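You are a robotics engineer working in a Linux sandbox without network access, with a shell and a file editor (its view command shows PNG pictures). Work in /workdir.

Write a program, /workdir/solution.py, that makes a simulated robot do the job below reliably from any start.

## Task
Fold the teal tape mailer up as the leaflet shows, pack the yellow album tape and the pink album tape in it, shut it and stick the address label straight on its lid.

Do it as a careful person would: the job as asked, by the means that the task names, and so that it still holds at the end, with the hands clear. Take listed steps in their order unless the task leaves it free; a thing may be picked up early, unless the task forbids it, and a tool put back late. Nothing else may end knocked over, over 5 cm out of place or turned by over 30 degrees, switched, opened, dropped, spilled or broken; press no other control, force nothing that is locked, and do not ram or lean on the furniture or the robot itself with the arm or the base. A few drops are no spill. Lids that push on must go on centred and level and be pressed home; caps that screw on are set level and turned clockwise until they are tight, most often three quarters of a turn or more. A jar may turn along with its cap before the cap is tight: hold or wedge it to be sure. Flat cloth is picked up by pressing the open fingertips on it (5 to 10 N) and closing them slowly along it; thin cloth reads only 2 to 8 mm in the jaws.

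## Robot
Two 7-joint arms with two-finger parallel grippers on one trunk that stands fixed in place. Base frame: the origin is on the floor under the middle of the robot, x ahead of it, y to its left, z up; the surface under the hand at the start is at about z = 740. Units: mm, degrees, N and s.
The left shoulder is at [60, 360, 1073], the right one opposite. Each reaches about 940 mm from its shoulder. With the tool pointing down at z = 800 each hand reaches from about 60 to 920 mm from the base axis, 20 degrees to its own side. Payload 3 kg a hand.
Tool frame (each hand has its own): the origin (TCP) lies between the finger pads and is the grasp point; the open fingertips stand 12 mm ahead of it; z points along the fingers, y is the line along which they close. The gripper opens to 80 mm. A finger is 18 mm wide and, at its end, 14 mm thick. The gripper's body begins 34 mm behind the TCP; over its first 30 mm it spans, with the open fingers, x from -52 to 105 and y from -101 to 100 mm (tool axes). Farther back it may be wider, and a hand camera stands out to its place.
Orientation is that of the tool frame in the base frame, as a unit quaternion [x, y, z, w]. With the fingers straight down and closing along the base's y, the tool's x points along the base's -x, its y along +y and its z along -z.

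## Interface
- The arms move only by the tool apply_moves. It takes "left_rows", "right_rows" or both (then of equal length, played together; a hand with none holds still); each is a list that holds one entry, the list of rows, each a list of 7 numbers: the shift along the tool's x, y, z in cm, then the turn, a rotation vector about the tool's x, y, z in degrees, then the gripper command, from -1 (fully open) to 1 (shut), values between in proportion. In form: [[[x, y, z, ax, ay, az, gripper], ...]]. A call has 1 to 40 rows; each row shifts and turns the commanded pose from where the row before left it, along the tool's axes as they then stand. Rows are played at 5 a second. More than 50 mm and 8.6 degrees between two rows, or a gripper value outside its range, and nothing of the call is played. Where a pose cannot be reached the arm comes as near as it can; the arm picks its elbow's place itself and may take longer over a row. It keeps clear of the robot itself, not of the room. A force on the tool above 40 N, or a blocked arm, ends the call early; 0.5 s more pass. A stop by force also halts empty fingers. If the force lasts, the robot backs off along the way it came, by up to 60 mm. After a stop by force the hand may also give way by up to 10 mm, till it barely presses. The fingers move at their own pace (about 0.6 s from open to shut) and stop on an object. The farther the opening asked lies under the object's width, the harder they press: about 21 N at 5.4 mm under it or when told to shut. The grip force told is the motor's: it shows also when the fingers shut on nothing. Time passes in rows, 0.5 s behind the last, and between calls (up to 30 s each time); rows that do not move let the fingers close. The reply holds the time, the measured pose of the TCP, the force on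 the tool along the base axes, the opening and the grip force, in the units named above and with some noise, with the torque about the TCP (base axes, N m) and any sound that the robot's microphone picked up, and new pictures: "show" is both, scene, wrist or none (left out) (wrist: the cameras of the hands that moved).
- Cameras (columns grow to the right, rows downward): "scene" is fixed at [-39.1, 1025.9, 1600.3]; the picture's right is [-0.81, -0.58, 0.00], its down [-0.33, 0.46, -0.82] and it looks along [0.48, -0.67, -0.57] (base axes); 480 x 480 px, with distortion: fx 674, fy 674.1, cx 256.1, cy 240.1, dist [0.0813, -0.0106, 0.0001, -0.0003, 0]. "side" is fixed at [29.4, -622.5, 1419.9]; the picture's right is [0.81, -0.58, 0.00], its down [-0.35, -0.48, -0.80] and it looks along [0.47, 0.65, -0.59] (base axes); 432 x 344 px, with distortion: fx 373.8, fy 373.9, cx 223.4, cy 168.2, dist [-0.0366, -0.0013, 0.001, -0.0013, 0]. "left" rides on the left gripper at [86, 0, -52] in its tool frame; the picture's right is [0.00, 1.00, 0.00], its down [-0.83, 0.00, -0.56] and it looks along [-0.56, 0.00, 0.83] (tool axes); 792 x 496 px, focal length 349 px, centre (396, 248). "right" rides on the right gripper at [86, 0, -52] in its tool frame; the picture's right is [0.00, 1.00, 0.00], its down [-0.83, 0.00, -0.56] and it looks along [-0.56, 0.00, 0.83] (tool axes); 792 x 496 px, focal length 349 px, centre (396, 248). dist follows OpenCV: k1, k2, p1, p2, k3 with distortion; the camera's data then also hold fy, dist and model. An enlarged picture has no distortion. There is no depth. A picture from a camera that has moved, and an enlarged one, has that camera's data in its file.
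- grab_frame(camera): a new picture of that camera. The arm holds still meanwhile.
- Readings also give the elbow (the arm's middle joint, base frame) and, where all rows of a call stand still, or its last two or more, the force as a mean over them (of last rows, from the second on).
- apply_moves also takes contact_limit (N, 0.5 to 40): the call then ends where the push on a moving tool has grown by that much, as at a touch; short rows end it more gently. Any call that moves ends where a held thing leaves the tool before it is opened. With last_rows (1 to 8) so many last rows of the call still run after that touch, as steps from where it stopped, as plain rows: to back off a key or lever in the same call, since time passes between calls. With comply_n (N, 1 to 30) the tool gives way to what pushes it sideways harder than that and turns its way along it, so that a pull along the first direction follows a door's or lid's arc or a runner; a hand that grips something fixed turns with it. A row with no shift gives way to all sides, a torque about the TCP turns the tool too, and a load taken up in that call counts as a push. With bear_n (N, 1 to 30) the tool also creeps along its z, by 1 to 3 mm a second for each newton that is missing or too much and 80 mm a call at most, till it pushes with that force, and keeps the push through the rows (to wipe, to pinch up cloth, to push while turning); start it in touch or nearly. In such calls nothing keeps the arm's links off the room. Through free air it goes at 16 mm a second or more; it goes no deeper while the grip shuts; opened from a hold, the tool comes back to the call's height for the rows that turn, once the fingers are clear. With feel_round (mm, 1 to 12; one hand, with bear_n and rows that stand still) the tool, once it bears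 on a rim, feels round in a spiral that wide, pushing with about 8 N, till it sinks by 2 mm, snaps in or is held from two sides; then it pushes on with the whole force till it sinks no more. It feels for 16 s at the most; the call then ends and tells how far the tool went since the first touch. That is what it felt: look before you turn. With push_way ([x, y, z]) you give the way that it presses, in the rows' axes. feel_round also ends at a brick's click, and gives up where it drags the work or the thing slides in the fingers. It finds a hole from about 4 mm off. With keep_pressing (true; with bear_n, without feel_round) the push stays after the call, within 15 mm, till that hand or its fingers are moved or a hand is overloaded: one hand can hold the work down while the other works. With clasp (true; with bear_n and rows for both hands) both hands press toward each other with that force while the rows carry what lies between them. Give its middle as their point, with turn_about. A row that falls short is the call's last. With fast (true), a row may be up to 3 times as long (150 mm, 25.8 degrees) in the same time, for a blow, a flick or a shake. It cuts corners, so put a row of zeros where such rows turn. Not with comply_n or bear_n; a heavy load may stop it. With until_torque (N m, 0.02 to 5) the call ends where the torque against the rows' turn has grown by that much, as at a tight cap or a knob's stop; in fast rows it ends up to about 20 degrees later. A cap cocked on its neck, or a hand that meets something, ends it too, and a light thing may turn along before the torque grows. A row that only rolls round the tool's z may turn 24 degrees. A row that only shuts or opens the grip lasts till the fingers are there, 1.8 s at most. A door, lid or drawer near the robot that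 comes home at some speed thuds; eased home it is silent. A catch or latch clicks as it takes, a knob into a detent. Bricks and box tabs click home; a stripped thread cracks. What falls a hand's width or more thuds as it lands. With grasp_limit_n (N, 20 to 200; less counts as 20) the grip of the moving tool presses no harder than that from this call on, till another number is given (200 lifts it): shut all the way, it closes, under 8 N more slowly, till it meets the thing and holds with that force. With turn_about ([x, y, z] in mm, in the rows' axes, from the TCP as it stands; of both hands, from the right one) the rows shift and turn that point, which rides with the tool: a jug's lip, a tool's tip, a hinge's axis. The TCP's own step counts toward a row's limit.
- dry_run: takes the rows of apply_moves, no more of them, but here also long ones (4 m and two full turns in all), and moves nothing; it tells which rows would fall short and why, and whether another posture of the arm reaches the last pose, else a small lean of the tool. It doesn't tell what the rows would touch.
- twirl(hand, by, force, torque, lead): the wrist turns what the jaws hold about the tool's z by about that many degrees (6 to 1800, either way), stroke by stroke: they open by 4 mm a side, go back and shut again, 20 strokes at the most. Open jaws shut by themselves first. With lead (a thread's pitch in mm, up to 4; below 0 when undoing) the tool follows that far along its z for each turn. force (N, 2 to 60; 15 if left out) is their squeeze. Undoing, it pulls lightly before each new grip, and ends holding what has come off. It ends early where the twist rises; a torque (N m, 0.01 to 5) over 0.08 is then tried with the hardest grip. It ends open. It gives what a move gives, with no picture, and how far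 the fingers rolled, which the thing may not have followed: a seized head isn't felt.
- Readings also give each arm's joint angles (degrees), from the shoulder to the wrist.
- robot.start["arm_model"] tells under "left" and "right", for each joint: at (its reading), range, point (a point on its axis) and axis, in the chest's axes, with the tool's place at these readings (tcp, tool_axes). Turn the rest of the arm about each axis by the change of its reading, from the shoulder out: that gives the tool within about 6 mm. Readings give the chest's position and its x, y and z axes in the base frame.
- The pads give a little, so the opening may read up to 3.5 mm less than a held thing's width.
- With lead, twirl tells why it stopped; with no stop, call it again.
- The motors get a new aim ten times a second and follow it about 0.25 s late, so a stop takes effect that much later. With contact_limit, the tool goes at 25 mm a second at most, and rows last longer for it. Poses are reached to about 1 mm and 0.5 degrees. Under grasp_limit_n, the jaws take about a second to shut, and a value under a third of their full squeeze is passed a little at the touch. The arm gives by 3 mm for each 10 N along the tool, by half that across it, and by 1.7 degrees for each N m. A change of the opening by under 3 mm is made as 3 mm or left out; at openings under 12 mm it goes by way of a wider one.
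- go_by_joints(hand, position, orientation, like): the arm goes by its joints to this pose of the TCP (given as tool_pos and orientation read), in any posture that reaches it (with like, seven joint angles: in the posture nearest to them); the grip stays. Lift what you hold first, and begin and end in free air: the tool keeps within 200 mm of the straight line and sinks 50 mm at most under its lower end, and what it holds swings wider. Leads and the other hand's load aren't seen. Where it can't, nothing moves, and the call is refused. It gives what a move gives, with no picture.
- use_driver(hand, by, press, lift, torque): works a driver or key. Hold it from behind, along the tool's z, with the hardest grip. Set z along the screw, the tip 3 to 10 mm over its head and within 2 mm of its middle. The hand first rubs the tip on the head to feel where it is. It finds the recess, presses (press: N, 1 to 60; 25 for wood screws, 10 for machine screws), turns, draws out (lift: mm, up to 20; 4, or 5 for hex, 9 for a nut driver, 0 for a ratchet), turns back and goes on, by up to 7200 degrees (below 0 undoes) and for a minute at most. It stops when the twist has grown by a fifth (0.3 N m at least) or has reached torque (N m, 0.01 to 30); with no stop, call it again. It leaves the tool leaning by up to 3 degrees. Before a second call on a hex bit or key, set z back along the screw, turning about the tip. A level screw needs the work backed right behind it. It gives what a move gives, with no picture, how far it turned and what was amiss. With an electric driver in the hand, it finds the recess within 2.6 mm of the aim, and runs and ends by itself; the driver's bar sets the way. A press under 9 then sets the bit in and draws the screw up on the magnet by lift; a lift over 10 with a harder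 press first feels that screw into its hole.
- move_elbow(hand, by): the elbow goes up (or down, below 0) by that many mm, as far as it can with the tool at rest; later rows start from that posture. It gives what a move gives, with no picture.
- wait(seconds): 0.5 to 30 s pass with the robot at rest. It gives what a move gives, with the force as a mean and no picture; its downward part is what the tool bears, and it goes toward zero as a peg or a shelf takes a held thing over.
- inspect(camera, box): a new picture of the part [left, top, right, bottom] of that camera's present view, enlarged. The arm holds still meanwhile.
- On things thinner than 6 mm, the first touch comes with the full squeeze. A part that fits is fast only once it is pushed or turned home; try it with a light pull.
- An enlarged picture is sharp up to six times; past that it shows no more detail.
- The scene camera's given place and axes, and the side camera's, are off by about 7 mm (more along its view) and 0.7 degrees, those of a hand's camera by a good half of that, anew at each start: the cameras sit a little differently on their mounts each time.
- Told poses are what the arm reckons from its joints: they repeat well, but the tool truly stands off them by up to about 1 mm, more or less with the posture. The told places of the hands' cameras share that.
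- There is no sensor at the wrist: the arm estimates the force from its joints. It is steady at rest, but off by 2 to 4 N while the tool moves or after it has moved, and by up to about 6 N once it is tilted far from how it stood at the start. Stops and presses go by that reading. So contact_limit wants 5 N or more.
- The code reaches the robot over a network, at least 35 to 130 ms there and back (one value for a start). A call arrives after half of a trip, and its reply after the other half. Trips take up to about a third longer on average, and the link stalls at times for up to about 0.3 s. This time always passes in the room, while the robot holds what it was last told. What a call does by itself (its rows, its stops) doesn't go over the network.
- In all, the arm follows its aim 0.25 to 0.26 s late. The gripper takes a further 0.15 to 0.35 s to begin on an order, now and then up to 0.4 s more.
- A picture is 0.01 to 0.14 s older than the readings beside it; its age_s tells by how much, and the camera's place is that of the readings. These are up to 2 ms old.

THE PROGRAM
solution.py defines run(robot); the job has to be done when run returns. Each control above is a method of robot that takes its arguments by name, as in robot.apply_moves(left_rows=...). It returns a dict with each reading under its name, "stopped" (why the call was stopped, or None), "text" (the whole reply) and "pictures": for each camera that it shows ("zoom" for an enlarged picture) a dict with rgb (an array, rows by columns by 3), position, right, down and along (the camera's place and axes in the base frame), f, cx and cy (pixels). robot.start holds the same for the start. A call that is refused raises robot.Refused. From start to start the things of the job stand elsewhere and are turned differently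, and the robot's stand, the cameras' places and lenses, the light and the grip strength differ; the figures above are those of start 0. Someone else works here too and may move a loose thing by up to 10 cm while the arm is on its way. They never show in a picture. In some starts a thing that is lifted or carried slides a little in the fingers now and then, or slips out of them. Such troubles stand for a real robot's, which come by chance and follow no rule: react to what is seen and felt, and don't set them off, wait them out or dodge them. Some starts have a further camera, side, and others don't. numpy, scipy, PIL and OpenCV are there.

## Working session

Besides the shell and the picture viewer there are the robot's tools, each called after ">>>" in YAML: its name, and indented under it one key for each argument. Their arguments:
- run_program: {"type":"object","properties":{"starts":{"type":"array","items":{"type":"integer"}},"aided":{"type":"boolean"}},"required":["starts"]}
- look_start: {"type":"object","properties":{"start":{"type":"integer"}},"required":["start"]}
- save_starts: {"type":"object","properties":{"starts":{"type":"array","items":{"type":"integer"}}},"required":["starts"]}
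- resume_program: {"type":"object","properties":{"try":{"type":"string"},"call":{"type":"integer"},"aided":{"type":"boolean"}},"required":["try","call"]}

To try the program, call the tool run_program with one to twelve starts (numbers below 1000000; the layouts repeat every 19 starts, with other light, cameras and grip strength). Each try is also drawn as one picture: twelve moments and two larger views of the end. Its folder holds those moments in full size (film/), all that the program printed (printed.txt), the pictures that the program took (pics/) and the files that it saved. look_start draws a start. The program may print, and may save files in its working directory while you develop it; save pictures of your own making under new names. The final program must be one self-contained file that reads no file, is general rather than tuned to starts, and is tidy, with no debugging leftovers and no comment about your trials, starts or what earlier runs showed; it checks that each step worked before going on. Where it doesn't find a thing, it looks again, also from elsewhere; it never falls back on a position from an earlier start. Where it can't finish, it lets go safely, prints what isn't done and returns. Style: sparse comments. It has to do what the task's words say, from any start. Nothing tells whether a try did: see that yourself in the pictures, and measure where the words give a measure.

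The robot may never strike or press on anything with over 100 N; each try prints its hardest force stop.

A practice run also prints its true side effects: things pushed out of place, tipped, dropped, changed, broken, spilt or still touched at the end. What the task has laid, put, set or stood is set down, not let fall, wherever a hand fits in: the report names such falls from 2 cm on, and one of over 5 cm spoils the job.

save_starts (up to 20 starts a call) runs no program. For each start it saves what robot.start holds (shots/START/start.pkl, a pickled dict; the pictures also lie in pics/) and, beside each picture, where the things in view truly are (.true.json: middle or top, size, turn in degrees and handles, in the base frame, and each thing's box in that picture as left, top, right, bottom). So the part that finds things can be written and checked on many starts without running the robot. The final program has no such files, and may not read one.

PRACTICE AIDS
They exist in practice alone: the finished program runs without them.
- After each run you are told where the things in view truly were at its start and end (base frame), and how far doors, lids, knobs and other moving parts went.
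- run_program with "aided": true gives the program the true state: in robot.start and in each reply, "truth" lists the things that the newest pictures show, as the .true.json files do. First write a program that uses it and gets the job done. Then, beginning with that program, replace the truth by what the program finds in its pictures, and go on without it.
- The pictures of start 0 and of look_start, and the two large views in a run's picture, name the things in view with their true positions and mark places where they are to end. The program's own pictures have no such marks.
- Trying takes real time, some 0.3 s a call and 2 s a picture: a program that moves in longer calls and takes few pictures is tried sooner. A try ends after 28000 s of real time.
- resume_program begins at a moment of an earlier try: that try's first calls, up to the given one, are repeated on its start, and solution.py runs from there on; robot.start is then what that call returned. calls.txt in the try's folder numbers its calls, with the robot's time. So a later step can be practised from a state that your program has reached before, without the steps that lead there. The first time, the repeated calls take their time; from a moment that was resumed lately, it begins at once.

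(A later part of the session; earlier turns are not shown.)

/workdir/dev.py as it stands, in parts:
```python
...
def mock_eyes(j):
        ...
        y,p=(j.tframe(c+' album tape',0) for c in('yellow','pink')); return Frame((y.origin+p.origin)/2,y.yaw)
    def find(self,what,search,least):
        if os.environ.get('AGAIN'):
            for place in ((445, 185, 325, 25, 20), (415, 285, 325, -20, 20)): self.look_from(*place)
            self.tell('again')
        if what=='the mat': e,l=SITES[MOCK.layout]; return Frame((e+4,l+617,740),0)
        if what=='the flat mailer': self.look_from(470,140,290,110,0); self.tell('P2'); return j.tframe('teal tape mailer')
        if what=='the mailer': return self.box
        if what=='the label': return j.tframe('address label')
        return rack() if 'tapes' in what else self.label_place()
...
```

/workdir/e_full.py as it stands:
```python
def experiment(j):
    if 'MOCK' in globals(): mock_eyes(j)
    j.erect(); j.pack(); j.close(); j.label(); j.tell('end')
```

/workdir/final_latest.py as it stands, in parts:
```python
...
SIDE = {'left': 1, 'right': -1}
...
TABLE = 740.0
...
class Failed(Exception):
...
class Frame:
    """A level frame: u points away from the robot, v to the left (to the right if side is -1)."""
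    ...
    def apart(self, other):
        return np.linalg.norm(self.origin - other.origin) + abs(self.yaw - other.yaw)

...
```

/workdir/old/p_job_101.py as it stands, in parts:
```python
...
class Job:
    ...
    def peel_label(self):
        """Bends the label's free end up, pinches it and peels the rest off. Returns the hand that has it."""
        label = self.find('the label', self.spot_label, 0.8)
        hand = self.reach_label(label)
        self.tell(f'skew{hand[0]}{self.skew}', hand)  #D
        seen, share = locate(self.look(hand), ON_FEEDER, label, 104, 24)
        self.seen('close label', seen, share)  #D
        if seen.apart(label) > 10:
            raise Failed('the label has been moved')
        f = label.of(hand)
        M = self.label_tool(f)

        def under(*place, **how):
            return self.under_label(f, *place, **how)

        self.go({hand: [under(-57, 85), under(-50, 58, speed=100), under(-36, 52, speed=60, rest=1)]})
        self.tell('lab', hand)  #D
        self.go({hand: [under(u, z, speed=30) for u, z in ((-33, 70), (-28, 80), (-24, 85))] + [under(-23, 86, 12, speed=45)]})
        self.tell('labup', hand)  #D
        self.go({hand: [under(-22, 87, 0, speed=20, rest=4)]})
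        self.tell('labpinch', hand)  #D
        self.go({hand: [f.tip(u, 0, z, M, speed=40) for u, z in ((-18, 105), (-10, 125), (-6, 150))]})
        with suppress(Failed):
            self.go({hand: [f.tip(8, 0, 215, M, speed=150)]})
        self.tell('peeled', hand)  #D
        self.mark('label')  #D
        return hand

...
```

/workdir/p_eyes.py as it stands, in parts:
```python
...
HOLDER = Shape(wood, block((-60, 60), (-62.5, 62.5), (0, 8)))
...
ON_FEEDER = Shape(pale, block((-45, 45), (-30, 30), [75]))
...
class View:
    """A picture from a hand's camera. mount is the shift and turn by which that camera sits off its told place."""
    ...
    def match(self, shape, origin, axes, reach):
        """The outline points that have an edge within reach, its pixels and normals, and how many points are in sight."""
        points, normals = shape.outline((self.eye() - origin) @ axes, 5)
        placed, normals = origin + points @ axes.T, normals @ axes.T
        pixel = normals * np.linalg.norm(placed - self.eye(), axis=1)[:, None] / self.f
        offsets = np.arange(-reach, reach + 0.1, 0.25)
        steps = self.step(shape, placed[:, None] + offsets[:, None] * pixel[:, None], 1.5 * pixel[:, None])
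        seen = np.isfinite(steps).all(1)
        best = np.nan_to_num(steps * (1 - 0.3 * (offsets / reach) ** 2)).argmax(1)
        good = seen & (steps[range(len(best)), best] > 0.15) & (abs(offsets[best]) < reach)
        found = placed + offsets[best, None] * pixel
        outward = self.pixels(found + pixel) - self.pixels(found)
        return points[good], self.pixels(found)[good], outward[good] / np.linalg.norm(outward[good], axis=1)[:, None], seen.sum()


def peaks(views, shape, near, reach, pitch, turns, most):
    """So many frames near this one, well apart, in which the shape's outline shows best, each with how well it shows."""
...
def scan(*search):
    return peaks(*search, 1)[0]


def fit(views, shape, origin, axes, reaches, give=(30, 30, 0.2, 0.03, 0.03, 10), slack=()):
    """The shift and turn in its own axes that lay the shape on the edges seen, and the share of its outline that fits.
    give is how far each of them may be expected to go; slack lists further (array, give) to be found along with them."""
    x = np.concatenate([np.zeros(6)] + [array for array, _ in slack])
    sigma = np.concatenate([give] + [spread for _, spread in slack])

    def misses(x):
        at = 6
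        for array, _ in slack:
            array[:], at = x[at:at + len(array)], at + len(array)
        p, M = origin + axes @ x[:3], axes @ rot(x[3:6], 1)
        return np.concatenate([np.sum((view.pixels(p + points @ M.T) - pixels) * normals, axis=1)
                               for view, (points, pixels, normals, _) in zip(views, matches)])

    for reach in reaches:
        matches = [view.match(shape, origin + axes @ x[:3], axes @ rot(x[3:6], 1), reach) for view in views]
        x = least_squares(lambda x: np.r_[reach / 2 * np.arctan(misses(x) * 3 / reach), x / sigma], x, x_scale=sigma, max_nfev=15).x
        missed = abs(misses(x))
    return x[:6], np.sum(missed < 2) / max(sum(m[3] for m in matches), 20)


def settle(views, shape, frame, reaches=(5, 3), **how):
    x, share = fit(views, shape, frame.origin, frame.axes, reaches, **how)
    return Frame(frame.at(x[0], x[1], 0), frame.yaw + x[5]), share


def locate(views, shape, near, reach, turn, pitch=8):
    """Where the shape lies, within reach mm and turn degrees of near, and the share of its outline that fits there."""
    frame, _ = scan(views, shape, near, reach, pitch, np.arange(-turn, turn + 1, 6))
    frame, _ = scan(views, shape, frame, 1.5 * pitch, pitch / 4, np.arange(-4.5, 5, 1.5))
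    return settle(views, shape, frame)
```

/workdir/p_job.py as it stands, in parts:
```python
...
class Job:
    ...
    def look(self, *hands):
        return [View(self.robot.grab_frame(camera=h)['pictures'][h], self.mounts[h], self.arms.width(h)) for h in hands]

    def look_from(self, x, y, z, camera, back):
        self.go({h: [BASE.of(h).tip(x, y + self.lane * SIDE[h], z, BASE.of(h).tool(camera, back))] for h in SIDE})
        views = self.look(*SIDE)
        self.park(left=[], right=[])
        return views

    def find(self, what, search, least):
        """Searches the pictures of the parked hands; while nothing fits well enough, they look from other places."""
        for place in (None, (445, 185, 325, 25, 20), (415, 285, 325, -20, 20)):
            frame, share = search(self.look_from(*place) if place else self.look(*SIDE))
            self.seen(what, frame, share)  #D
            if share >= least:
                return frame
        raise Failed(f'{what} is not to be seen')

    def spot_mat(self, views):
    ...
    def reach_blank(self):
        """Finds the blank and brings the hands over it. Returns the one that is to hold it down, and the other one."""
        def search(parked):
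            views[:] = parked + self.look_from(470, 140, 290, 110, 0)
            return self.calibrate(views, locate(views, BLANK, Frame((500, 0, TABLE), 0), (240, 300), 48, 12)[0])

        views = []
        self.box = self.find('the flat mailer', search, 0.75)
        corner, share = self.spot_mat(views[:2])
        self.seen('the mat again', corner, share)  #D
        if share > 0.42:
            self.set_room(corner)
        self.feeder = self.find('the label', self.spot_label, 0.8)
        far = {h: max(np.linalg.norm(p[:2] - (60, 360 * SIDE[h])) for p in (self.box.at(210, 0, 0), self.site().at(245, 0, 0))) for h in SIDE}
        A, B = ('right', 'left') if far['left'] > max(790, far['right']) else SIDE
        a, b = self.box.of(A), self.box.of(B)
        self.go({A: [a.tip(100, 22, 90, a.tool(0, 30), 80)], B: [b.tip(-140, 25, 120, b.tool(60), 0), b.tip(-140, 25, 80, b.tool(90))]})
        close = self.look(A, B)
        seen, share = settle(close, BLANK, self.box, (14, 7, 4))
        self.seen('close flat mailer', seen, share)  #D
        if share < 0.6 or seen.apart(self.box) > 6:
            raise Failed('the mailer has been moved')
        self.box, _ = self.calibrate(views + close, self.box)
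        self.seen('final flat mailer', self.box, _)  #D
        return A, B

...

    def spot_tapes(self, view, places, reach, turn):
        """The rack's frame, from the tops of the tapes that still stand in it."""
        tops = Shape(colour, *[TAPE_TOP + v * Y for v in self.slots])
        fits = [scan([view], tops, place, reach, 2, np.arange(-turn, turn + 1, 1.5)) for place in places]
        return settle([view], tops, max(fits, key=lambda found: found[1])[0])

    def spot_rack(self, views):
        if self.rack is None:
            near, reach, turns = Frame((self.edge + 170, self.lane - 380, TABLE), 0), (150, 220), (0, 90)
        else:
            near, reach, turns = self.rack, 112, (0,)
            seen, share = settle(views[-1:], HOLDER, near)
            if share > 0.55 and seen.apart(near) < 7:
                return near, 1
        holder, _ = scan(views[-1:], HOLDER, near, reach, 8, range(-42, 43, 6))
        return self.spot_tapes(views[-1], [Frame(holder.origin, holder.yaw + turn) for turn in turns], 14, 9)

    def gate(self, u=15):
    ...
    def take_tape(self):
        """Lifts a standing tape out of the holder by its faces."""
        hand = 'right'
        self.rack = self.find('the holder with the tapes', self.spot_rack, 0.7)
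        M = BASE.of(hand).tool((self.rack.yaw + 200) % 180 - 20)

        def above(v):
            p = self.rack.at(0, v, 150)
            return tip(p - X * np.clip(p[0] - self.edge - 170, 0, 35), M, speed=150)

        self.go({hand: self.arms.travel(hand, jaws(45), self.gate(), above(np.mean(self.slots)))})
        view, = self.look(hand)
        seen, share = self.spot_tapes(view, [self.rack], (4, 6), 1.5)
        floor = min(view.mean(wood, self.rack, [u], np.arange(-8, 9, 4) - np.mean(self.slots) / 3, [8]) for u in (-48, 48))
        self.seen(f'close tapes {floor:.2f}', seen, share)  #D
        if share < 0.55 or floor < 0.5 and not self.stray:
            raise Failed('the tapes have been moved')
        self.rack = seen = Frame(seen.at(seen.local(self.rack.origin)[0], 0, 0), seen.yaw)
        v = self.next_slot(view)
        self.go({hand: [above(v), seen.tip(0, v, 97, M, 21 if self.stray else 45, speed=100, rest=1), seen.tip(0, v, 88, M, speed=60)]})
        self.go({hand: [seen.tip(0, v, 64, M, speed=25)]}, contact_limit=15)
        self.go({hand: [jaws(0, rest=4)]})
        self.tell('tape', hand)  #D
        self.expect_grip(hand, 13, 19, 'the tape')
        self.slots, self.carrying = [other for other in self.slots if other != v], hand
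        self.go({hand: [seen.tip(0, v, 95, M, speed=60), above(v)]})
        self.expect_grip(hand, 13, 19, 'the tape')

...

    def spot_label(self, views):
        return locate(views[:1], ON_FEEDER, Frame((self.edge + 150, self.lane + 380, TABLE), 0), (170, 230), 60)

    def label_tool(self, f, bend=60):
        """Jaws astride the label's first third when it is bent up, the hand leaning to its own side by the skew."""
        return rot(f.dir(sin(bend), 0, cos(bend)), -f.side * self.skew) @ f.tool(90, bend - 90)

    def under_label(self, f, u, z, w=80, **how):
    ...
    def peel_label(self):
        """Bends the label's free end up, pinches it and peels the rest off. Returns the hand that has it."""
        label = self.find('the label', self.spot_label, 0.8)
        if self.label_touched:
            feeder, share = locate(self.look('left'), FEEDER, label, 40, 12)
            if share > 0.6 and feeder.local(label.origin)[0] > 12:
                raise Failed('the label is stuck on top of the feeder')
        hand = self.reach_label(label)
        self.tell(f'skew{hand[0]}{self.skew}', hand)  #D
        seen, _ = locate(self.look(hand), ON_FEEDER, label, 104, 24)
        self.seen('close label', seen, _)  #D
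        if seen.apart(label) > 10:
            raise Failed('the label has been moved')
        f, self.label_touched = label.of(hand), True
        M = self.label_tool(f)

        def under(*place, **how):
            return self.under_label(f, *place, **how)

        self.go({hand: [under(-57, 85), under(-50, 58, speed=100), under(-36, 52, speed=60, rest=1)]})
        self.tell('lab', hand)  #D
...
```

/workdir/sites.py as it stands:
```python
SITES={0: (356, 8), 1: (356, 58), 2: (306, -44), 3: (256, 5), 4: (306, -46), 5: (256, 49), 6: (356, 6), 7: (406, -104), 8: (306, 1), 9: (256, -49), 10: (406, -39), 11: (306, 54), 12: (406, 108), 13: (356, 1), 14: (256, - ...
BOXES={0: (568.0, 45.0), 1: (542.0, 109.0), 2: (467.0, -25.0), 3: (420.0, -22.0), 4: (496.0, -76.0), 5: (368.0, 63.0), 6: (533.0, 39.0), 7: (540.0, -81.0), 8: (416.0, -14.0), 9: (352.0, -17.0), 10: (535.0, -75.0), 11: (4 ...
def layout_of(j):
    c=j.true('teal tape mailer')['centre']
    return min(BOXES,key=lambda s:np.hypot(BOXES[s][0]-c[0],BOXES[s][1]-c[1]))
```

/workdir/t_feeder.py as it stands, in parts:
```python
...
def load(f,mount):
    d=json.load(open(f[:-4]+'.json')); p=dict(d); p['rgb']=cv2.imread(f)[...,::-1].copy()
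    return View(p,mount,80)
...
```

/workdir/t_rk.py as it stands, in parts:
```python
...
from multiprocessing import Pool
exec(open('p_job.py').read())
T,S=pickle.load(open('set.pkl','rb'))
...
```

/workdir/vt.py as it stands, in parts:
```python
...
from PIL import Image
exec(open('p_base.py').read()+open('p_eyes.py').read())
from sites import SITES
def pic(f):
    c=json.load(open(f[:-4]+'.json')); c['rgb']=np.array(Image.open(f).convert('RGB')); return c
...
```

```bash
cd /workdir && cat > t_lb2.py <<'EOF'
import pickle,numpy as np
res=pickle.load(open('lb.pkl','rb'))
for name,Q in(('s',lambda o:o[:,2]*o[:,3]*np.minimum(1,o[:,5]/.8)),('fs',lambda o:o[:,4]*o[:,3]*np.minimum(1,o[:,5]/.8))):
    A=[];B=[];bad=[]
    for st,f,o in res:
        ok=(o[:,0]<15)&(o[:,1]<7); q=Q(o)
        if ok.any(): A.append(q[ok].max())
        k=np.where(~ok)[0][q[~ok].argmax()]; B.append((round(float(q[k]),2),st,st%19,o[k,0].round()))
        if not ok[q.argmax()]: bad.append((st%19,round(float(q.max()),2)))
    print(name,np.percentile(A,[0,2,5,10,25,50]).round(2),[b[0] for b in sorted(B)[-8:]],sorted(B)[-2:],bad)
EOF
python3 t_lb2.py; cat runs/*/trace.txt | grep '> close label' | awk '{print $4}' | sort -n | head -8 | tr '\n' ' '; cat runs/*/trace.txt | grep -c '> close label'; cat runs/*/trace.txt | grep '> the label on the lid' | awk '{print $7}' | sort -n | head -5 | tr '\n' ' ';  cat runs/*/trace.txt | grep '> the mailer' | awk '{print $4}' | sort -n | head -12 | tr '\n' ' '; cat runs/*/trace.txt | grep '> the mat ' | grep -v again | awk '{print $4}' | sort -n | head -8 | tr '\n' ' '; cat runs/*/trace.txt | grep '> close tapes' | awk '{print $5}' | sort -n | head -12 | tr '\n' ' '
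```

```text
s [0.03 0.12 0.22 0.26 0.33 0.37] [0.18, 0.19, 0.2, 0.2, 0.21, 0.22, 0.23, 0.24] [(0.23, 235, 7, np.float64(191.0)), (0.24, 235, 7, np.float64(191.0))] [(10, 0.1), (10, 0.1), (10, 0.11), (10, 0.13), (10, 0.1), (10, 0.1), (3, 0.04), (10, 0.1), (10, 0.1), (10, 0.1), (10, 0.1), (10, 0.12), (10, 0.12), (10, 0.09), (10, 0.1), (10, 0.13), (10, 0.15), (10, 0.15)]
fs [0.16 0.37 0.42 0.56 0.62 0.72] [0.47, 0.48, 0.48, 0.48, 0.49, 0.5, 0.54, 0.55] [(0.54, 178, 7, np.float64(193.0)), (0.55, 83, 7, np.float64(199.0))] [(10, 0.17), (10, 0.18), (10, 0.28), (10, 0.15), (10, 0.15), (3, 0.04), (10, 0.21), (10, 0.17), (10, 0.26), (10, 0.2), (10, 0.28), (10, 0.23), (10, 0.29), (10, 0.29), (10, 0.3)]
0.53 0.55 0.57 0.58 0.60 0.63 0.65 0.67 79
0.83 0.83 0.83 0.86 0.89 0.38 0.45 0.46 0.46 0.46 0.46 0.46 0.46 0.46 0.47 0.47 0.47 0.31 0.36 0.45 0.47 0.47 0.52 0.54 0.55 (392,-471,135) (393,-471,135) (407,-460,134) (409,-462,134) (412,-465,134) (456,-362,-8) (457,-363,-8) (457,-363,-8) (459,-373,2) (459,-373,2) (468,-373,44) (471,-371,44) 
```

```bash
cd /workdir && python3 - <<'EOF'
def sub(f,pairs):
    s=open(f).read()
    for a,b in pairs:
        assert s.count(a)==1,a
        s=s.replace(a,b)
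    open(f,'w').write(s)
sub('p_eyes.py',[
('and how many points are in sight."""','and which points are in sight."""'),
("axis=1)[:, None], seen.sum()","axis=1)[:, None], seen"),
("0.03, 0.03, 10), slack=()):","0.03, 0.03, 10), slack=(), whole=0):"),
('''to be found along with them."""''','''to be found along with them.
    Where less of the outline than the part whole is in sight, the rest of that part counts as not fitting."""'''),
("    return x[:6], np.sum(missed < 2) / max(sum(m[3] for m in matches), 20)",
 "    return x[:6], np.sum(missed < 2) / max(sum(m[3].sum() for m in matches), whole * len(matches[0][3]), 20)"),
("def locate(views, shape, near, reach, turn, pitch=8):","def locate(views, shape, near, reach, turn, pitch=8, **how):"),
("    return settle(views, shape, frame)\n",'''    return settle(views, shape, frame, **how)


def likeliest(candidates, refine):
    """The best of the candidates once refined, and its merit: how well it showed times the share of it that fits."""
    refined = [(*refine(frame), score) for frame, score in candidates]
    return max(((frame, share * score) for frame, share, score in refined), key=lambda found: found[1])
'''),
])
sub('p_job.py',[
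('''    def find(self, what, search, least):
        """Searches the pictures of the parked hands; while nothing fits well enough, they look from other places."""
        for place in (None, (445, 185, 325, 25, 20), (415, 285, 325, -20, 20)):
            frame, share = search(self.look_from(*place) if place else self.look(*SIDE))
            self.seen(what, frame, share)  #D
            if share >= least:
                return frame
        raise Failed(f'{what} is not to be seen')
''','''    def find(self, what, search, least, sure=0):
        """Searches the pictures of the parked hands; while nothing fits well enough to be sure, they look from other places."""
        frame, merit = None, 0
        for place in (None, (445, 185, 325, 25, 20), (415, 285, 325, -20, 20)):
            frame, merit = max((frame, merit), search(self.look_from(*place) if place else self.look(*SIDE)), key=lambda found: found[1])
            self.seen(what, frame, merit)  #D
            if merit >= max(least, sure):
                break
        if merit < least:
            raise Failed(f'{what} is not to be seen')
        return frame
'''),
("self.feeder = self.find('the label', self.spot_label, 0.8)","self.feeder = self.find_label()"),
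("label = self.find('the label', self.spot_label, 0.8)","label = self.find_label()"),
('''    def spot_label(self, views):
        return locate(views[:1], ON_FEEDER, Frame((self.edge + 150, self.lane + 380, TABLE), 0), (170, 230), 60)
''','''    def spot_label(self, views):
        candidates = peaks(views[:1], ON_FEEDER, Frame((self.edge + 150, self.lane + 380, TABLE), 0), (170, 230), 8, range(-60, 61, 6), 3)
        return likeliest(candidates, lambda place: locate(views[:1], ON_FEEDER, place, 0, 0, whole=0.8))

    def find_label(self):
        return self.find('the label', self.spot_label, 0.15, 0.28)
'''),
('''        seen, _ = locate(self.look(hand), ON_FEEDER, label, 104, 24)
        self.seen('close label', seen, _)  #D
        if seen.apart(label) > 10:
''','''        seen, share = locate(self.look(hand), ON_FEEDER, label, 104, 24)
        self.seen('close label', seen, share)  #D
        if share < 0.35 or seen.apart(label) > 10:
'''),
("def spot_tapes(self, view, places, reach, turn):","def spot_tapes(self, view, places, reach, turn, **how):"),
("max(fits, key=lambda found: found[1])[0])","max(fits, key=lambda found: found[1])[0], **how)"),
('''        holder, _ = scan(views[-1:], HOLDER, near, reach, 8, range(-42, 43, 6))
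        return self.spot_tapes(views[-1], [Frame(holder.origin, holder.yaw + turn) for turn in turns], 14, 9)
''','''        return likeliest(peaks(views[-1:], HOLDER, near, reach, 8, range(-42, 43, 6), 4), lambda holder: self.spot_tapes(
            views[-1], [Frame(holder.origin, holder.yaw + turn) for turn in turns], 14, 9, whole=0.7))
'''),
("self.spot_rack, 0.7)","self.spot_rack, 0.18, 0.3)"),
])
s=open('dev.py').read().replace('def find(self,what,search,least):','def find(self,what,search,least,sure=0):'); open('dev.py','w').write(s)
EOF
cat > t_alt.py <<'EOF'
from vt import *
exec(open('p_job.py').read())
T,S=pickle.load(open('set.pkl','rb'))
# all pictures taken from the two other viewpoints
for st,o in sorted(S.items()):
    e,l=SITES[st%19]; j=object.__new__(Job); j.slots=[-35,35]; j.rack=None; j.edge,j.lane=e,l; t=T[st%19]; out=[]
    for h in SIDE:
        alt=[f for f in o[h] if 0.2<abs(json.load(open(f[:-4]+'.json'))['right'][0])<0.6][:2]
        for f in alt:
            v=View(pic(f),np.zeros(6),80)
            g,q=j.spot_label([v]) if h=='left' else j.spot_rack([v]); tt=t[3:] if h=='left' else t[:3]
            out.append(f"{h[0]}{os.path.basename(f)[:3]} d{np.linalg.norm(g.origin[:2]-tt[:2]):.0f} q{q:.2f}")
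    if out: print(st,st%19,*out,sep=' | ')
EOF
python3 t_alt.py | tail -32
```

```text
66 | 9 | l203 d8 q0.34 | l210 d6 q0.37 | r204 d21 q0.26 | r211 d15 q0.38
88 | 12 | l209 d5 q0.29 | l215 d3 q0.43 | r210 d17 q0.33 | r216 d12 q0.44
143 | 10 | l024 d6 q0.25 | l223 d7 q0.22 | r025 d7 q0.40 | r224 d23 q0.27
155 | 3 | l009 d57 q0.04 | l015 d56 q0.02 | r010 d2 q0.39 | r016 d4 q0.43
162 | 10 | l024 d1 q0.37 | l222 d1 q0.36 | r025 d9 q0.42 | r223 d65 q0.14
191 | 1 | l025 d3 q0.44 | l226 d4 q0.43 | r026 d1 q0.47 | r227 d7 q0.38
200 | 10 | l025 d1 q0.36 | l229 d0 q0.34 | r026 d7 q0.41 | r230 d19 q0.35
216 | 7 | l256 d188 q0.05 | l262 d208 q0.09 | r257 d21 q0.40 | r263 d18 q0.43
219 | 10 | l246 d10 q0.36 | r247 d20 q0.27
240 | 12 | l136 d8 q0.36 | l142 d6 q0.44 | r137 d5 q0.40 | r143 d7 q0.37
```

```bash
cd /workdir && cat sites.py e_full.py > exp.py; (LIM=4 timeout 500 python3 mock.py exp.py 2>&1 | tail -6 | cut -c1-200); python3 fin.py; cp solution.py old/final_146.py
```

```text
peeled | nearL  [13:-3 17:-28]
turned | nearR  [15:-4]
be1 | L:labelfe l5p [15:3]
be' | R:picksup body [15]
be1' | R:picksup body [15:2]
end | Jr:pickup l6 [15]
unused in teal {'b'}
unused in wood {'b'}
1247 lines; longest 145
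```

>>> run_program:
  starts: [251,252,253,254,255,256,257,258,259,260]

```text
start 251: the program ran to its end; ended at 528 s after 225 calls; force stops 0; side effects: none; picture: runs/146_start251/film.png
truly, at the start (base frame, mm): teal tape mailer middle [496.0, -76.0, 741.0], turned -85.0 degrees; yellow album tape middle [464.0, -345.0, 783.0], turned 172.0 degrees; teal tape mailer inside top [500.0, -75.0, 743.0], turned -85.0 degrees; pink album tape middle [454.0, -415.0, 783.0], turned 172.0 degrees; address label middle [415.0, 279.0, 815.0], turned -87.0 degrees; teal tape mailer left back ear middle [572.0, 41.0, 741.0], turned to 0.0 degrees (shut 90.0, open 0.0); teal tape mailer left lid wing middle [660.0, 38.0, 741.0], turned to 0.0 degrees (shut 90.0, open 0.0); teal tape mailer left inner wall middle [480.0, 110.0, 741.0], turned to 0.0 degrees (shut 90.0, open 0.0); teal tape mailer left wall top middle [483.0, 77.0, 741.0], turned to 0.0 degrees (shut 90.0, open 0.0); teal tape mailer left outer wall middle [486.0, 43.0, 741.0], turned to -0.0 degrees (shut 90.0, open 0.0); mailer leaflet middle [713.0, 335.0, 873.0], turned -86.0 degrees; label feeder middle [453.0, 281.0, 777.0], turned -87.0 degrees; teal tape mailer lid middle [668.0, -61.0, 741.0], turned to -0.0 degrees (shut 90.0, open 0.0); teal tape mailer back wall middle [582.0, -69.0, 741.0], turned to -0.0 degrees (shut 90.0, open 0.0); pickup leaflet middle [726.0, -420.0, 873.0], turned 90.0 degrees; teal tape mailer tuck flap middle [749.0, -55.0, 741.0], turned to -0.0 degrees (shut 90.0, open 0.0)
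truly, at the end (base frame, mm): teal tape mailer middle [439.0, -44.0, 741.0], turned -90.0 degrees; teal tape mailer inside top [443.0, -44.0, 743.0], turned -90.0 degrees; address label middle [441.0, -62.0, 802.0], turned -90.0 degrees; teal tape mailer left wall top middle [439.0, 42.0, 803.0], turned to 82.3 degrees (shut 90.0, open 0.0); teal tape mailer right wall top middle [439.0, -129.0, 803.0], turned to 87.3 degrees (shut 90.0, open 0.0); label feeder middle [453.0, 281.0, 777.0], turned -87.0 degrees; teal tape mailer right outer wall middle [439.0, -132.0, 772.0], turned to 89.6 degrees (shut 90.0, open 0.0); teal tape mailer left outer wall middle [438.0, 45.0, 772.0], turned to 89.6 degrees (shut 90.0, open 0.0); teal tape mailer right front ear middle [407.0, -129.0, 771.0], turned to 89.5 degrees (shut 90.0, open 0.0); teal tape mailer left front ear middle [407.0, 41.0, 771.0], turned to 89.5 degrees (shut 90.0, open 0.0); teal tape mailer right lid wing middle [440.0, -118.0, 778.0], turned to 97.0 degrees (shut 90.0, open 0.0); teal tape mailer left lid wing middle [439.0, 30.0, 778.0], turned to 98.9 degrees (shut 90.0, open 0.0); teal tape mailer left inner wall middle [439.0, 38.0, 773.0], turned to 97.0 degrees (shut 90.0, open 0.0); teal tape mailer right inner wall middle [439.0, -125.0, 773.0], turned to 92.0 degrees (shut 90.0, open 0.0); teal tape mailer left back ear middle [470.0, 42.0, 770.0], turned to 89.5 degrees (shut 90.0, open 0.0); tape holder middle [459.0, -380.0, 751.0], turned 172.0 degrees
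truly, parts that move: teal tape mailer left back ear turns from 90 (shut) to 0 (open) degrees: 0 at the start, 0 to 130.3 on the way, 89.5 at the end; teal tape mailer left lid wing turns from 90 (shut) to 0 (open) degrees: 0 at the start, -5.1 to 170.4 on the way, 98.9 at the end; teal tape mailer left inner wall turns from 90 (shut) to 0 (open) degrees: 0 at the start, 0 to 112.1 on the way, 97 at the end; teal tape mailer left wall top turns from 90 (shut) to 0 (open) degrees: 0 at the start, 0 to 98.9 on the way, 82.3 at the end; teal tape mailer left outer wall turns from 90 (shut) to 0 (open) degrees: -0 at the start, -0 to 90.4 on the way, 89.6 at the end; teal tape mailer lid turns from 90 (shut) to 0 (open) degrees: -0 at the start, -5.1 to 91.5 on the way, 91.5 at the end; teal tape mailer back wall turns from 90 (shut) to 0 (open) degrees: -0 at the start, -0 to 136.3 on the way, 90.9 at the end; teal tape mailer tuck flap turns from 90 (shut) to 0 (open) degrees: -0 at the start, -1.2 to 107.3 on the way, 88.1 at the end
The mailer is folded, packed, shut and labelled.

start 252: the program ran to its end; ended at 542 s after 226 calls; force stops 0; side effects: none; picture: runs/146_start252/film.png
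truly, at the start (base frame, mm): teal tape mailer middle [368.0, 63.0, 741.0], turned -91.0 degrees; yellow album tape middle [434.0, -268.0, 783.0], turned 147.0 degrees; teal tape mailer inside top [372.0, 63.0, 743.0], turned -91.0 degrees; pink album tape middle [395.0, -326.0, 783.0], turned 147.0 degrees; address label middle [355.0, 348.0, 815.0], turned -74.0 degrees; pickup leaflet middle [676.0, -320.0, 873.0], turned 90.0 degrees; teal tape mailer left lid wing middle [544.0, 158.0, 741.0], turned to 0.0 degrees (shut 90.0, open 0.0); teal tape mailer left back ear middle [457.0, 171.0, 741.0], turned to 0.0 degrees (shut 90.0, open 0.0); mailer leaflet middle [633.0, 435.0, 873.0], turned -90.0 degrees; label feeder middle [392.0, 358.0, 777.0], turned -74.0 degrees; teal tape mailer left inner wall middle [373.0, 249.0, 741.0], turned to 0.0 degrees (shut 90.0, open 0.0); teal tape mailer left wall top middle [372.0, 216.0, 741.0], turned to 0.0 degrees (shut 90.0, open 0.0); teal tape mailer lid middle [541.0, 59.0, 741.0], turned to -0.0 degrees (shut 90.0, open 0.0); teal tape mailer left outer wall middle [371.0, 182.0, 741.0], turned to -0.0 degrees (shut 90.0, open 0.0); tape holder middle [415.0, -297.0, 751.0], turned 147.0 degrees; power tube middle [485.0, -457.0, 794.0], turned -90.0 degrees
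truly, at the end (base frame, mm): teal tape mailer middle [420.0, 21.0, 741.0], turned -90.0 degrees; yellow album tape middle [440.0, 20.0, 751.0], turned 90.0 degrees; teal tape mailer inside top [424.0, 21.0, 743.0], turned -90.0 degrees; pink album tape middle [439.0, 21.0, 768.0], turned 90.0 degrees; address label middle [420.0, 3.0, 802.0], turned -90.0 degrees; teal tape mailer right wall top middle [420.0, -64.0, 803.0], turned to 80.6 degrees (shut 90.0, open 0.0); label feeder middle [391.0, 358.0, 777.0], turned -74.0 degrees; teal tape mailer right outer wall middle [420.0, -67.0, 772.0], turned to 89.6 degrees (shut 90.0, open 0.0); teal tape mailer right lid wing middle [421.0, -53.0, 778.0], turned to 97.0 degrees (shut 90.0, open 0.0); teal tape mailer right inner wall middle [420.0, -60.0, 774.0], turned to 98.6 degrees (shut 90.0, open 0.0); teal tape mailer left wall top middle [420.0, 107.0, 803.0], turned to 85.9 degrees (shut 90.0, open 0.0); teal tape mailer right front ear middle [388.0, -64.0, 771.0], turned to 89.5 degrees (shut 90.0, open 0.0); teal tape mailer right back ear middle [451.0, -64.0, 770.0], turned to 89.5 degrees (shut 90.0, open 0.0); teal tape mailer lid middle [421.0, 21.0, 800.0], turned to 91.5 degrees (shut 90.0, open 0.0); tape holder middle [415.0, -297.0, 751.0], turned 147.0 degrees; teal tape mailer left outer wall middle [420.0, 110.0, 772.0], turned to 89.6 degrees (shut 90.0, open 0.0)
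truly, parts that move: teal tape mailer left lid wing turns from 90 (shut) to 0 (open) degrees: 0 at the start, -4.7 to 169.1 on the way, 98.2 at the end; teal tape mailer left back ear turns from 90 (shut) to 0 (open) degrees: 0 at the start, 0 to 131.8 on the way, 89.5 at the end; teal tape mailer left inner wall turns from 90 (shut) to 0 (open) degrees: 0 at the start, 0 to 112.5 on the way, 93.4 at the end; teal tape mailer left wall top turns from 90 (shut) to 0 (open) degrees: 0 at the start, 0 to 99 on the way, 85.9 at the end; teal tape mailer lid turns from 90 (shut) to 0 (open) degrees: -0 at the start, -5.6 to 91.5 on the way, 91.5 at the end; teal tape mailer left outer wall turns from 90 (shut) to 0 (open) degrees: -0 at the start, -0.1 to 90.4 on the way, 89.6 at the end; teal tape mailer right inner wall turns from 90 (shut) to 0 (open) degrees: 0 at the start, 0 to 119.5 on the way, 98.6 at the end; teal tape mailer left front ear turns from 90 (shut) to 0 (open) degrees: -0 at the start, -1.3 to 151 on the way, 89.5 at the end
The mailer is folded, packed, shut and labelled.

start 253: the program ran to its end; ended at 521 s after 222 calls; force stops 0; side effects: none; picture: runs/146_start253/film.png
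truly, at the start (base frame, mm): teal tape mailer middle [533.0, 39.0, 741.0], turned -119.0 degrees; yellow album tape middle [592.0, -276.0, 783.0], turned 160.0 degrees; teal tape mailer inside top [536.0, 37.0, 743.0], turned -119.0 degrees; pink album tape middle [568.0, -341.0, 783.0], turned 160.0 degrees; address label middle [482.0, 345.0, 815.0], turned -93.0 degrees; teal tape mailer right inner wall middle [442.0, -124.0, 741.0], turned to 0.0 degrees (shut 90.0, open 0.0); teal tape mailer left front ear middle [512.0, 176.0, 741.0], turned to -0.0 degrees (shut 90.0, open 0.0); teal tape mailer right wall top middle [458.0, -95.0, 741.0], turned to 0.0 degrees (shut 90.0, open 0.0); teal tape mailer left outer wall middle [591.0, 142.0, 741.0], turned to -0.0 degrees (shut 90.0, open 0.0); teal tape mailer right back ear middle [554.0, -99.0, 741.0], turned to 0.0 degrees (shut 90.0, open 0.0); teal tape mailer right outer wall middle [475.0, -65.0, 741.0], turned to -0.0 degrees (shut 90.0, open 0.0); teal tape mailer left wall top middle [607.0, 172.0, 741.0], turned to 0.0 degrees (shut 90.0, open 0.0); teal tape mailer front wall middle [457.0, 81.0, 741.0], turned to 0.0 degrees (shut 90.0, open 0.0); teal tape mailer left inner wall middle [624.0, 201.0, 741.0], turned to 0.0 degrees (shut 90.0, open 0.0); label feeder middle [520.0, 343.0, 777.0], turned -93.0 degrees; tape holder middle [580.0, -308.0, 751.0], turned 160.0 degrees
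truly, at the end (base frame, mm): teal tape mailer middle [438.0, 6.0, 741.0], turned -90.0 degrees; yellow album tape middle [457.0, 5.0, 751.0], turned 90.0 degrees; teal tape mailer inside top [442.0, 6.0, 743.0], turned -90.0 degrees; pink album tape middle [457.0, 5.0, 768.0], turned 90.0 degrees; address label middle [439.0, -14.0, 802.0], turned -90.0 degrees; teal tape mailer left wall top middle [438.0, 92.0, 803.0], turned to 83.4 degrees (shut 90.0, open 0.0); teal tape mailer right wall top middle [438.0, -79.0, 803.0], turned to 80.0 degrees (shut 90.0, open 0.0); teal tape mailer left outer wall middle [438.0, 95.0, 772.0], turned to 89.6 degrees (shut 90.0, open 0.0); teal tape mailer left front ear middle [406.0, 92.0, 771.0], turned to 89.5 degrees (shut 90.0, open 0.0); teal tape mailer left lid wing middle [438.0, 80.0, 778.0], turned to 98.0 degrees (shut 90.0, open 0.0); label feeder middle [520.0, 343.0, 777.0], turned -93.0 degrees; teal tape mailer left inner wall middle [438.0, 88.0, 773.0], turned to 95.9 degrees (shut 90.0, open 0.0); teal tape mailer right outer wall middle [438.0, -82.0, 772.0], turned to 89.6 degrees (shut 90.0, open 0.0); teal tape mailer right front ear middle [406.0, -79.0, 771.0], turned to 89.5 degrees (shut 90.0, open 0.0); teal tape mailer right lid wing middle [439.0, -68.0, 778.0], turned to 95.3 degrees (shut 90.0, open 0.0); teal tape mailer right inner wall middle [438.0, -75.0, 774.0], turned to 99.2 degrees (shut 90.0, open 0.0)
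truly, parts that move: teal tape mailer right inner wall turns from 90 (shut) to 0 (open) degrees: 0 at the start, 0 to 119.7 on the way, 99.2 at the end; teal tape mailer left front ear turns from 90 (shut) to 0 (open) degrees: -0 at the start, -0 to 151.4 on the way, 89.5 at the end; teal tape mailer right wall top turns from 90 (shut) to 0 (open) degrees: 0 at the start, 0 to 80.2 on the way, 80 at the end; teal tape mailer left outer wall turns from 90 (shut) to 0 (open) degrees: -0 at the start, -0 to 90.4 on the way, 89.6 at the end; teal tape mailer right back ear turns from 90 (shut) to 0 (open) degrees: 0 at the start, -0.2 to 129.3 on the way, 89.5 at the end; teal tape mailer right outer wall turns from 90 (shut) to 0 (open) degrees: -0 at the start, -0.8 to 99.8 on the way, 89.6 at the end; teal tape mailer left wall top turns from 90 (shut) to 0 (open) degrees: 0 at the start, 0 to 99.1 on the way, 83.4 at the end; teal tape mailer front wall turns from 90 (shut) to 0 (open) degrees: 0 at the start, -31.1 to 92.4 on the way, 89.5 at the end
The mailer is folded, packed, shut and labelled.

start 254: the program ran to its end; ended at 523 s after 234 calls; force stops 0; side effects: none; picture: runs/146_start254/film.png
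truly, at the start (base frame, mm): teal tape mailer middle [540.0, -81.0, 741.0], turned -89.0 degrees; yellow album tape middle [592.0, -388.0, 783.0], turned 167.0 degrees; teal tape mailer inside top [544.0, -81.0, 743.0], turned -89.0 degrees; pink album tape middle [576.0, -456.0, 783.0], turned 167.0 degrees; address label middle [498.0, 280.0, 815.0], turned -104.0 degrees; teal tape mailer left inner wall middle [536.0, 105.0, 741.0], turned to 0.0 degrees (shut 90.0, open 0.0); teal tape mailer left wall top middle [537.0, 72.0, 741.0], turned to 0.0 degrees (shut 90.0, open 0.0); label feeder middle [535.0, 271.0, 777.0], turned -104.0 degrees; teal tape mailer left outer wall middle [537.0, 38.0, 741.0], turned to -0.0 degrees (shut 90.0, open 0.0); teal tape mailer left back ear middle [623.0, 31.0, 741.0], turned to 0.0 degrees (shut 90.0, open 0.0); teal tape mailer left front ear middle [452.0, 27.0, 741.0], turned to -0.0 degrees (shut 90.0, open 0.0); teal tape mailer left lid wing middle [711.0, 23.0, 741.0], turned to 0.0 degrees (shut 90.0, open 0.0); mailer leaflet middle [797.0, 268.0, 873.0], turned -86.0 degrees; teal tape mailer back wall middle [627.0, -79.0, 741.0], turned to -0.0 degrees (shut 90.0, open 0.0); tape holder middle [584.0, -422.0, 751.0], turned 167.0 degrees; teal tape mailer front wall middle [453.0, -83.0, 741.0], turned to 0.0 degrees (shut 90.0, open 0.0)
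truly, at the end (base frame, mm): teal tape mailer middle [471.0, -43.0, 741.0], turned -90.0 degrees; yellow album tape middle [491.0, -44.0, 751.0], turned -90.0 degrees; teal tape mailer inside top [475.0, -43.0, 743.0], turned -90.0 degrees; pink album tape middle [491.0, -45.0, 768.0], turned -90.0 degrees; address label middle [473.0, -62.0, 802.0], turned -90.0 degrees; teal tape mailer left wall top middle [471.0, 42.0, 803.0], turned to 80.4 degrees (shut 90.0, open 0.0); teal tape mailer left front ear middle [439.0, 42.0, 771.0], turned to 89.5 degrees (shut 90.0, open 0.0); teal tape mailer left lid wing middle [472.0, 31.0, 778.0], turned to 97.5 degrees (shut 90.0, open 0.0); teal tape mailer left outer wall middle [471.0, 45.0, 772.0], turned to 89.6 degrees (shut 90.0, open 0.0); teal tape mailer left inner wall middle [471.0, 38.0, 774.0], turned to 98.9 degrees (shut 90.0, open 0.0); teal tape mailer left back ear middle [502.0, 42.0, 770.0], turned to 89.5 degrees (shut 90.0, open 0.0); teal tape mailer lid middle [472.0, -43.0, 800.0], turned to 91.5 degrees (shut 90.0, open 0.0); teal tape mailer right wall top middle [471.0, -128.0, 803.0], turned to 88.6 degrees (shut 90.0, open 0.0); teal tape mailer front wall middle [414.0, -43.0, 772.0], turned to 89.4 degrees (shut 90.0, open 0.0); label feeder middle [535.0, 271.0, 777.0], turned -104.0 degrees; teal tape mailer tuck flap middle [418.0, -43.0, 771.0], turned to 88.1 degrees (shut 90.0, open 0.0)
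truly, parts that move: teal tape mailer left inner wall turns from 90 (shut) to 0 (open) degrees: 0 at the start, 0 to 119.6 on the way, 98.9 at the end; teal tape mailer left wall top turns from 90 (shut) to 0 (open) degrees: 0 at the start, 0 to 80.5 on the way, 80.4 at the end; teal tape mailer left outer wall turns from 90 (shut) to 0 (open) degrees: -0 at the start, -0.8 to 99.8 on the way, 89.6 at the end; teal tape mailer left back ear turns from 90 (shut) to 0 (open) degrees: 0 at the start, -0.1 to 131.6 on the way, 89.5 at the end; teal tape mailer left front ear turns from 90 (shut) to 0 (open) degrees: -0 at the start, -0 to 141.7 on the way, 89.5 at the end; teal tape mailer left lid wing turns from 90 (shut) to 0 (open) degrees: 0 at the start, 0 to 167.9 on the way, 97.5 at the end; teal tape mailer back wall turns from 90 (shut) to 0 (open) degrees: -0 at the start, -0 to 136.2 on the way, 90.9 at the end; teal tape mailer front wall turns from 90 (shut) to 0 (open) degrees: 0 at the start, -31.4 to 92.4 on the way, 89.4 at the end
The mailer is folded, packed, shut and labelled.

start 255: the program ran to its end; ended at 523 s after 223 calls; force stops 0; side effects: none; picture: runs/146_start255/film.png
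truly, at the start (base frame, mm): teal tape mailer middle [416.0, -14.0, 741.0], turned -74.0 degrees; yellow album tape middle [494.0, -341.0, 783.0], turned 144.0 degrees; teal tape mailer inside top [420.0, -12.0, 743.0], turned -74.0 degrees; pink album tape middle [452.0, -398.0, 783.0], turned 144.0 degrees; address label middle [394.0, 393.0, 815.0], turned -93.0 degrees; tape holder middle [473.0, -369.0, 751.0], turned 144.0 degrees; teal tape mailer right inner wall middle [466.0, -193.0, 741.0], turned to 0.0 degrees (shut 90.0, open 0.0); pickup leaflet middle [726.0, -370.0, 873.0], turned 90.0 degrees; teal tape mailer right wall top middle [457.0, -161.0, 741.0], turned to 0.0 degrees (shut 90.0, open 0.0); power tube middle [535.0, -507.0, 794.0], turned -90.0 degrees; mailer leaflet middle [695.0, 379.0, 873.0], turned -95.0 degrees; preamp tube middle [470.0, -507.0, 780.0], turned -90.0 degrees; teal tape mailer right outer wall middle [448.0, -128.0, 741.0], turned to -0.0 degrees (shut 90.0, open 0.0); teal tape mailer left lid wing middle [555.0, 129.0, 741.0], turned to 0.0 degrees (shut 90.0, open 0.0); teal tape mailer right back ear middle [528.0, -96.0, 741.0], turned to 0.0 degrees (shut 90.0, open 0.0); teal tape mailer tuck flap middle [660.0, 55.0, 741.0], turned to -0.0 degrees (shut 90.0, open 0.0)
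truly, at the end (base frame, mm): teal tape mailer middle [438.0, 8.0, 741.0], turned -90.0 degrees; yellow album tape middle [457.0, 8.0, 751.0], turned 90.0 degrees; pink album tape middle [457.0, 8.0, 768.0], turned 90.0 degrees; address label middle [438.0, -11.0, 802.0], turned -90.0 degrees; teal tape mailer left wall top middle [438.0, 93.0, 803.0], turned to 86.2 degrees (shut 90.0, open 0.0); teal tape mailer right wall top middle [438.0, -77.0, 803.0], turned to 80.0 degrees (shut 90.0, open 0.0); label feeder middle [432.0, 391.0, 777.0], turned -93.0 degrees; teal tape mailer left outer wall middle [438.0, 97.0, 772.0], turned to 89.6 degrees (shut 90.0, open 0.0); teal tape mailer left front ear middle [406.0, 93.0, 771.0], turned to 89.5 degrees (shut 90.0, open 0.0); teal tape mailer left lid wing middle [438.0, 82.0, 778.0], turned to 98.0 degrees (shut 90.0, open 0.0); teal tape mailer left inner wall middle [438.0, 89.0, 773.0], turned to 93.1 degrees (shut 90.0, open 0.0); teal tape mailer right outer wall middle [438.0, -80.0, 772.0], turned to 89.6 degrees (shut 90.0, open 0.0); teal tape mailer right lid wing middle [438.0, -66.0, 778.0], turned to 96.5 degrees (shut 90.0, open 0.0); teal tape mailer right inner wall middle [438.0, -73.0, 774.0], turned to 99.2 degrees (shut 90.0, open 0.0); teal tape mailer left back ear middle [469.0, 93.0, 770.0], turned to 89.5 degrees (shut 90.0, open 0.0); teal tape mailer lid middle [438.0, 8.0, 800.0], turned to 91.5 degrees (shut 90.0, open 0.0)
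truly, parts that move: teal tape mailer right inner wall turns from 90 (shut) to 0 (open) degrees: 0 at the start, 0 to 119.7 on the way, 99.2 at the end; teal tape mailer right wall top turns from 90 (shut) to 0 (open) degrees: 0 at the start, 0 to 80.2 on the way, 80 at the end; teal tape mailer right outer wall turns from 90 (shut) to 0 (open) degrees: -0 at the start, -1.1 to 98.9 on the way, 89.6 at the end; teal tape mailer left lid wing turns from 90 (shut) to 0 (open) degrees: 0 at the start, -3.3 to 168.8 on the way, 98 at the end; teal tape mailer right back ear turns from 90 (shut) to 0 (open) degrees: 0 at the start, -0.3 to 130.6 on the way, 89.5 at the end; teal tape mailer tuck flap turns from 90 (shut) to 0 (open) degrees: -0 at the start, -1.4 to 109.8 on the way, 88.1 at the end; teal tape mailer lid turns from 90 (shut) to 0 (open) degrees: -0 at the start, -6.9 to 91.5 on the way, 91.5 at the end; teal tape mailer left back ear turns from 90 (shut) to 0 (open) degrees: 0 at the start, 0 to 132.2 on the way, 89.5 at the end
The mailer is folded, packed, shut and labelled.

start 256: the program ran to its end; ended at 536 s after 226 calls; force stops 0; side effects: none; picture: runs/146_start256/film.png
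truly, at the start (base frame, mm): teal tape mailer middle [352.0, -17.0, 741.0], turned -101.0 degrees; yellow album tape middle [461.0, -409.0, 783.0], turned 2.0 degrees; teal tape mailer inside top [355.0, -18.0, 743.0], turned -101.0 degrees; pink album tape middle [458.0, -339.0, 783.0], turned 2.0 degrees; address label middle [395.0, 273.0, 815.0], turned -90.0 degrees; pickup leaflet middle [676.0, -420.0, 873.0], turned 90.0 degrees; mailer leaflet middle [635.0, 331.0, 873.0], turned -84.0 degrees; blue pole magnet middle [815.0, 159.0, 759.0], turned 90.0 degrees; red pole magnet middle [815.0, 132.0, 759.0], turned 90.0 degrees; blue pole magnet middle [815.0, 105.0, 759.0], turned 90.0 degrees; blue pole magnet middle [815.0, 78.0, 759.0], turned 90.0 degrees; red pole magnet middle [815.0, 51.0, 759.0], turned 90.0 degrees; red pole magnet middle [855.0, 159.0, 759.0], turned 90.0 degrees; blue pole magnet middle [855.0, 132.0, 759.0], turned 90.0 degrees; magnet block middle [835.0, 105.0, 748.0], turned 90.0 degrees; red pole magnet middle [855.0, 105.0, 759.0], turned 90.0 degrees
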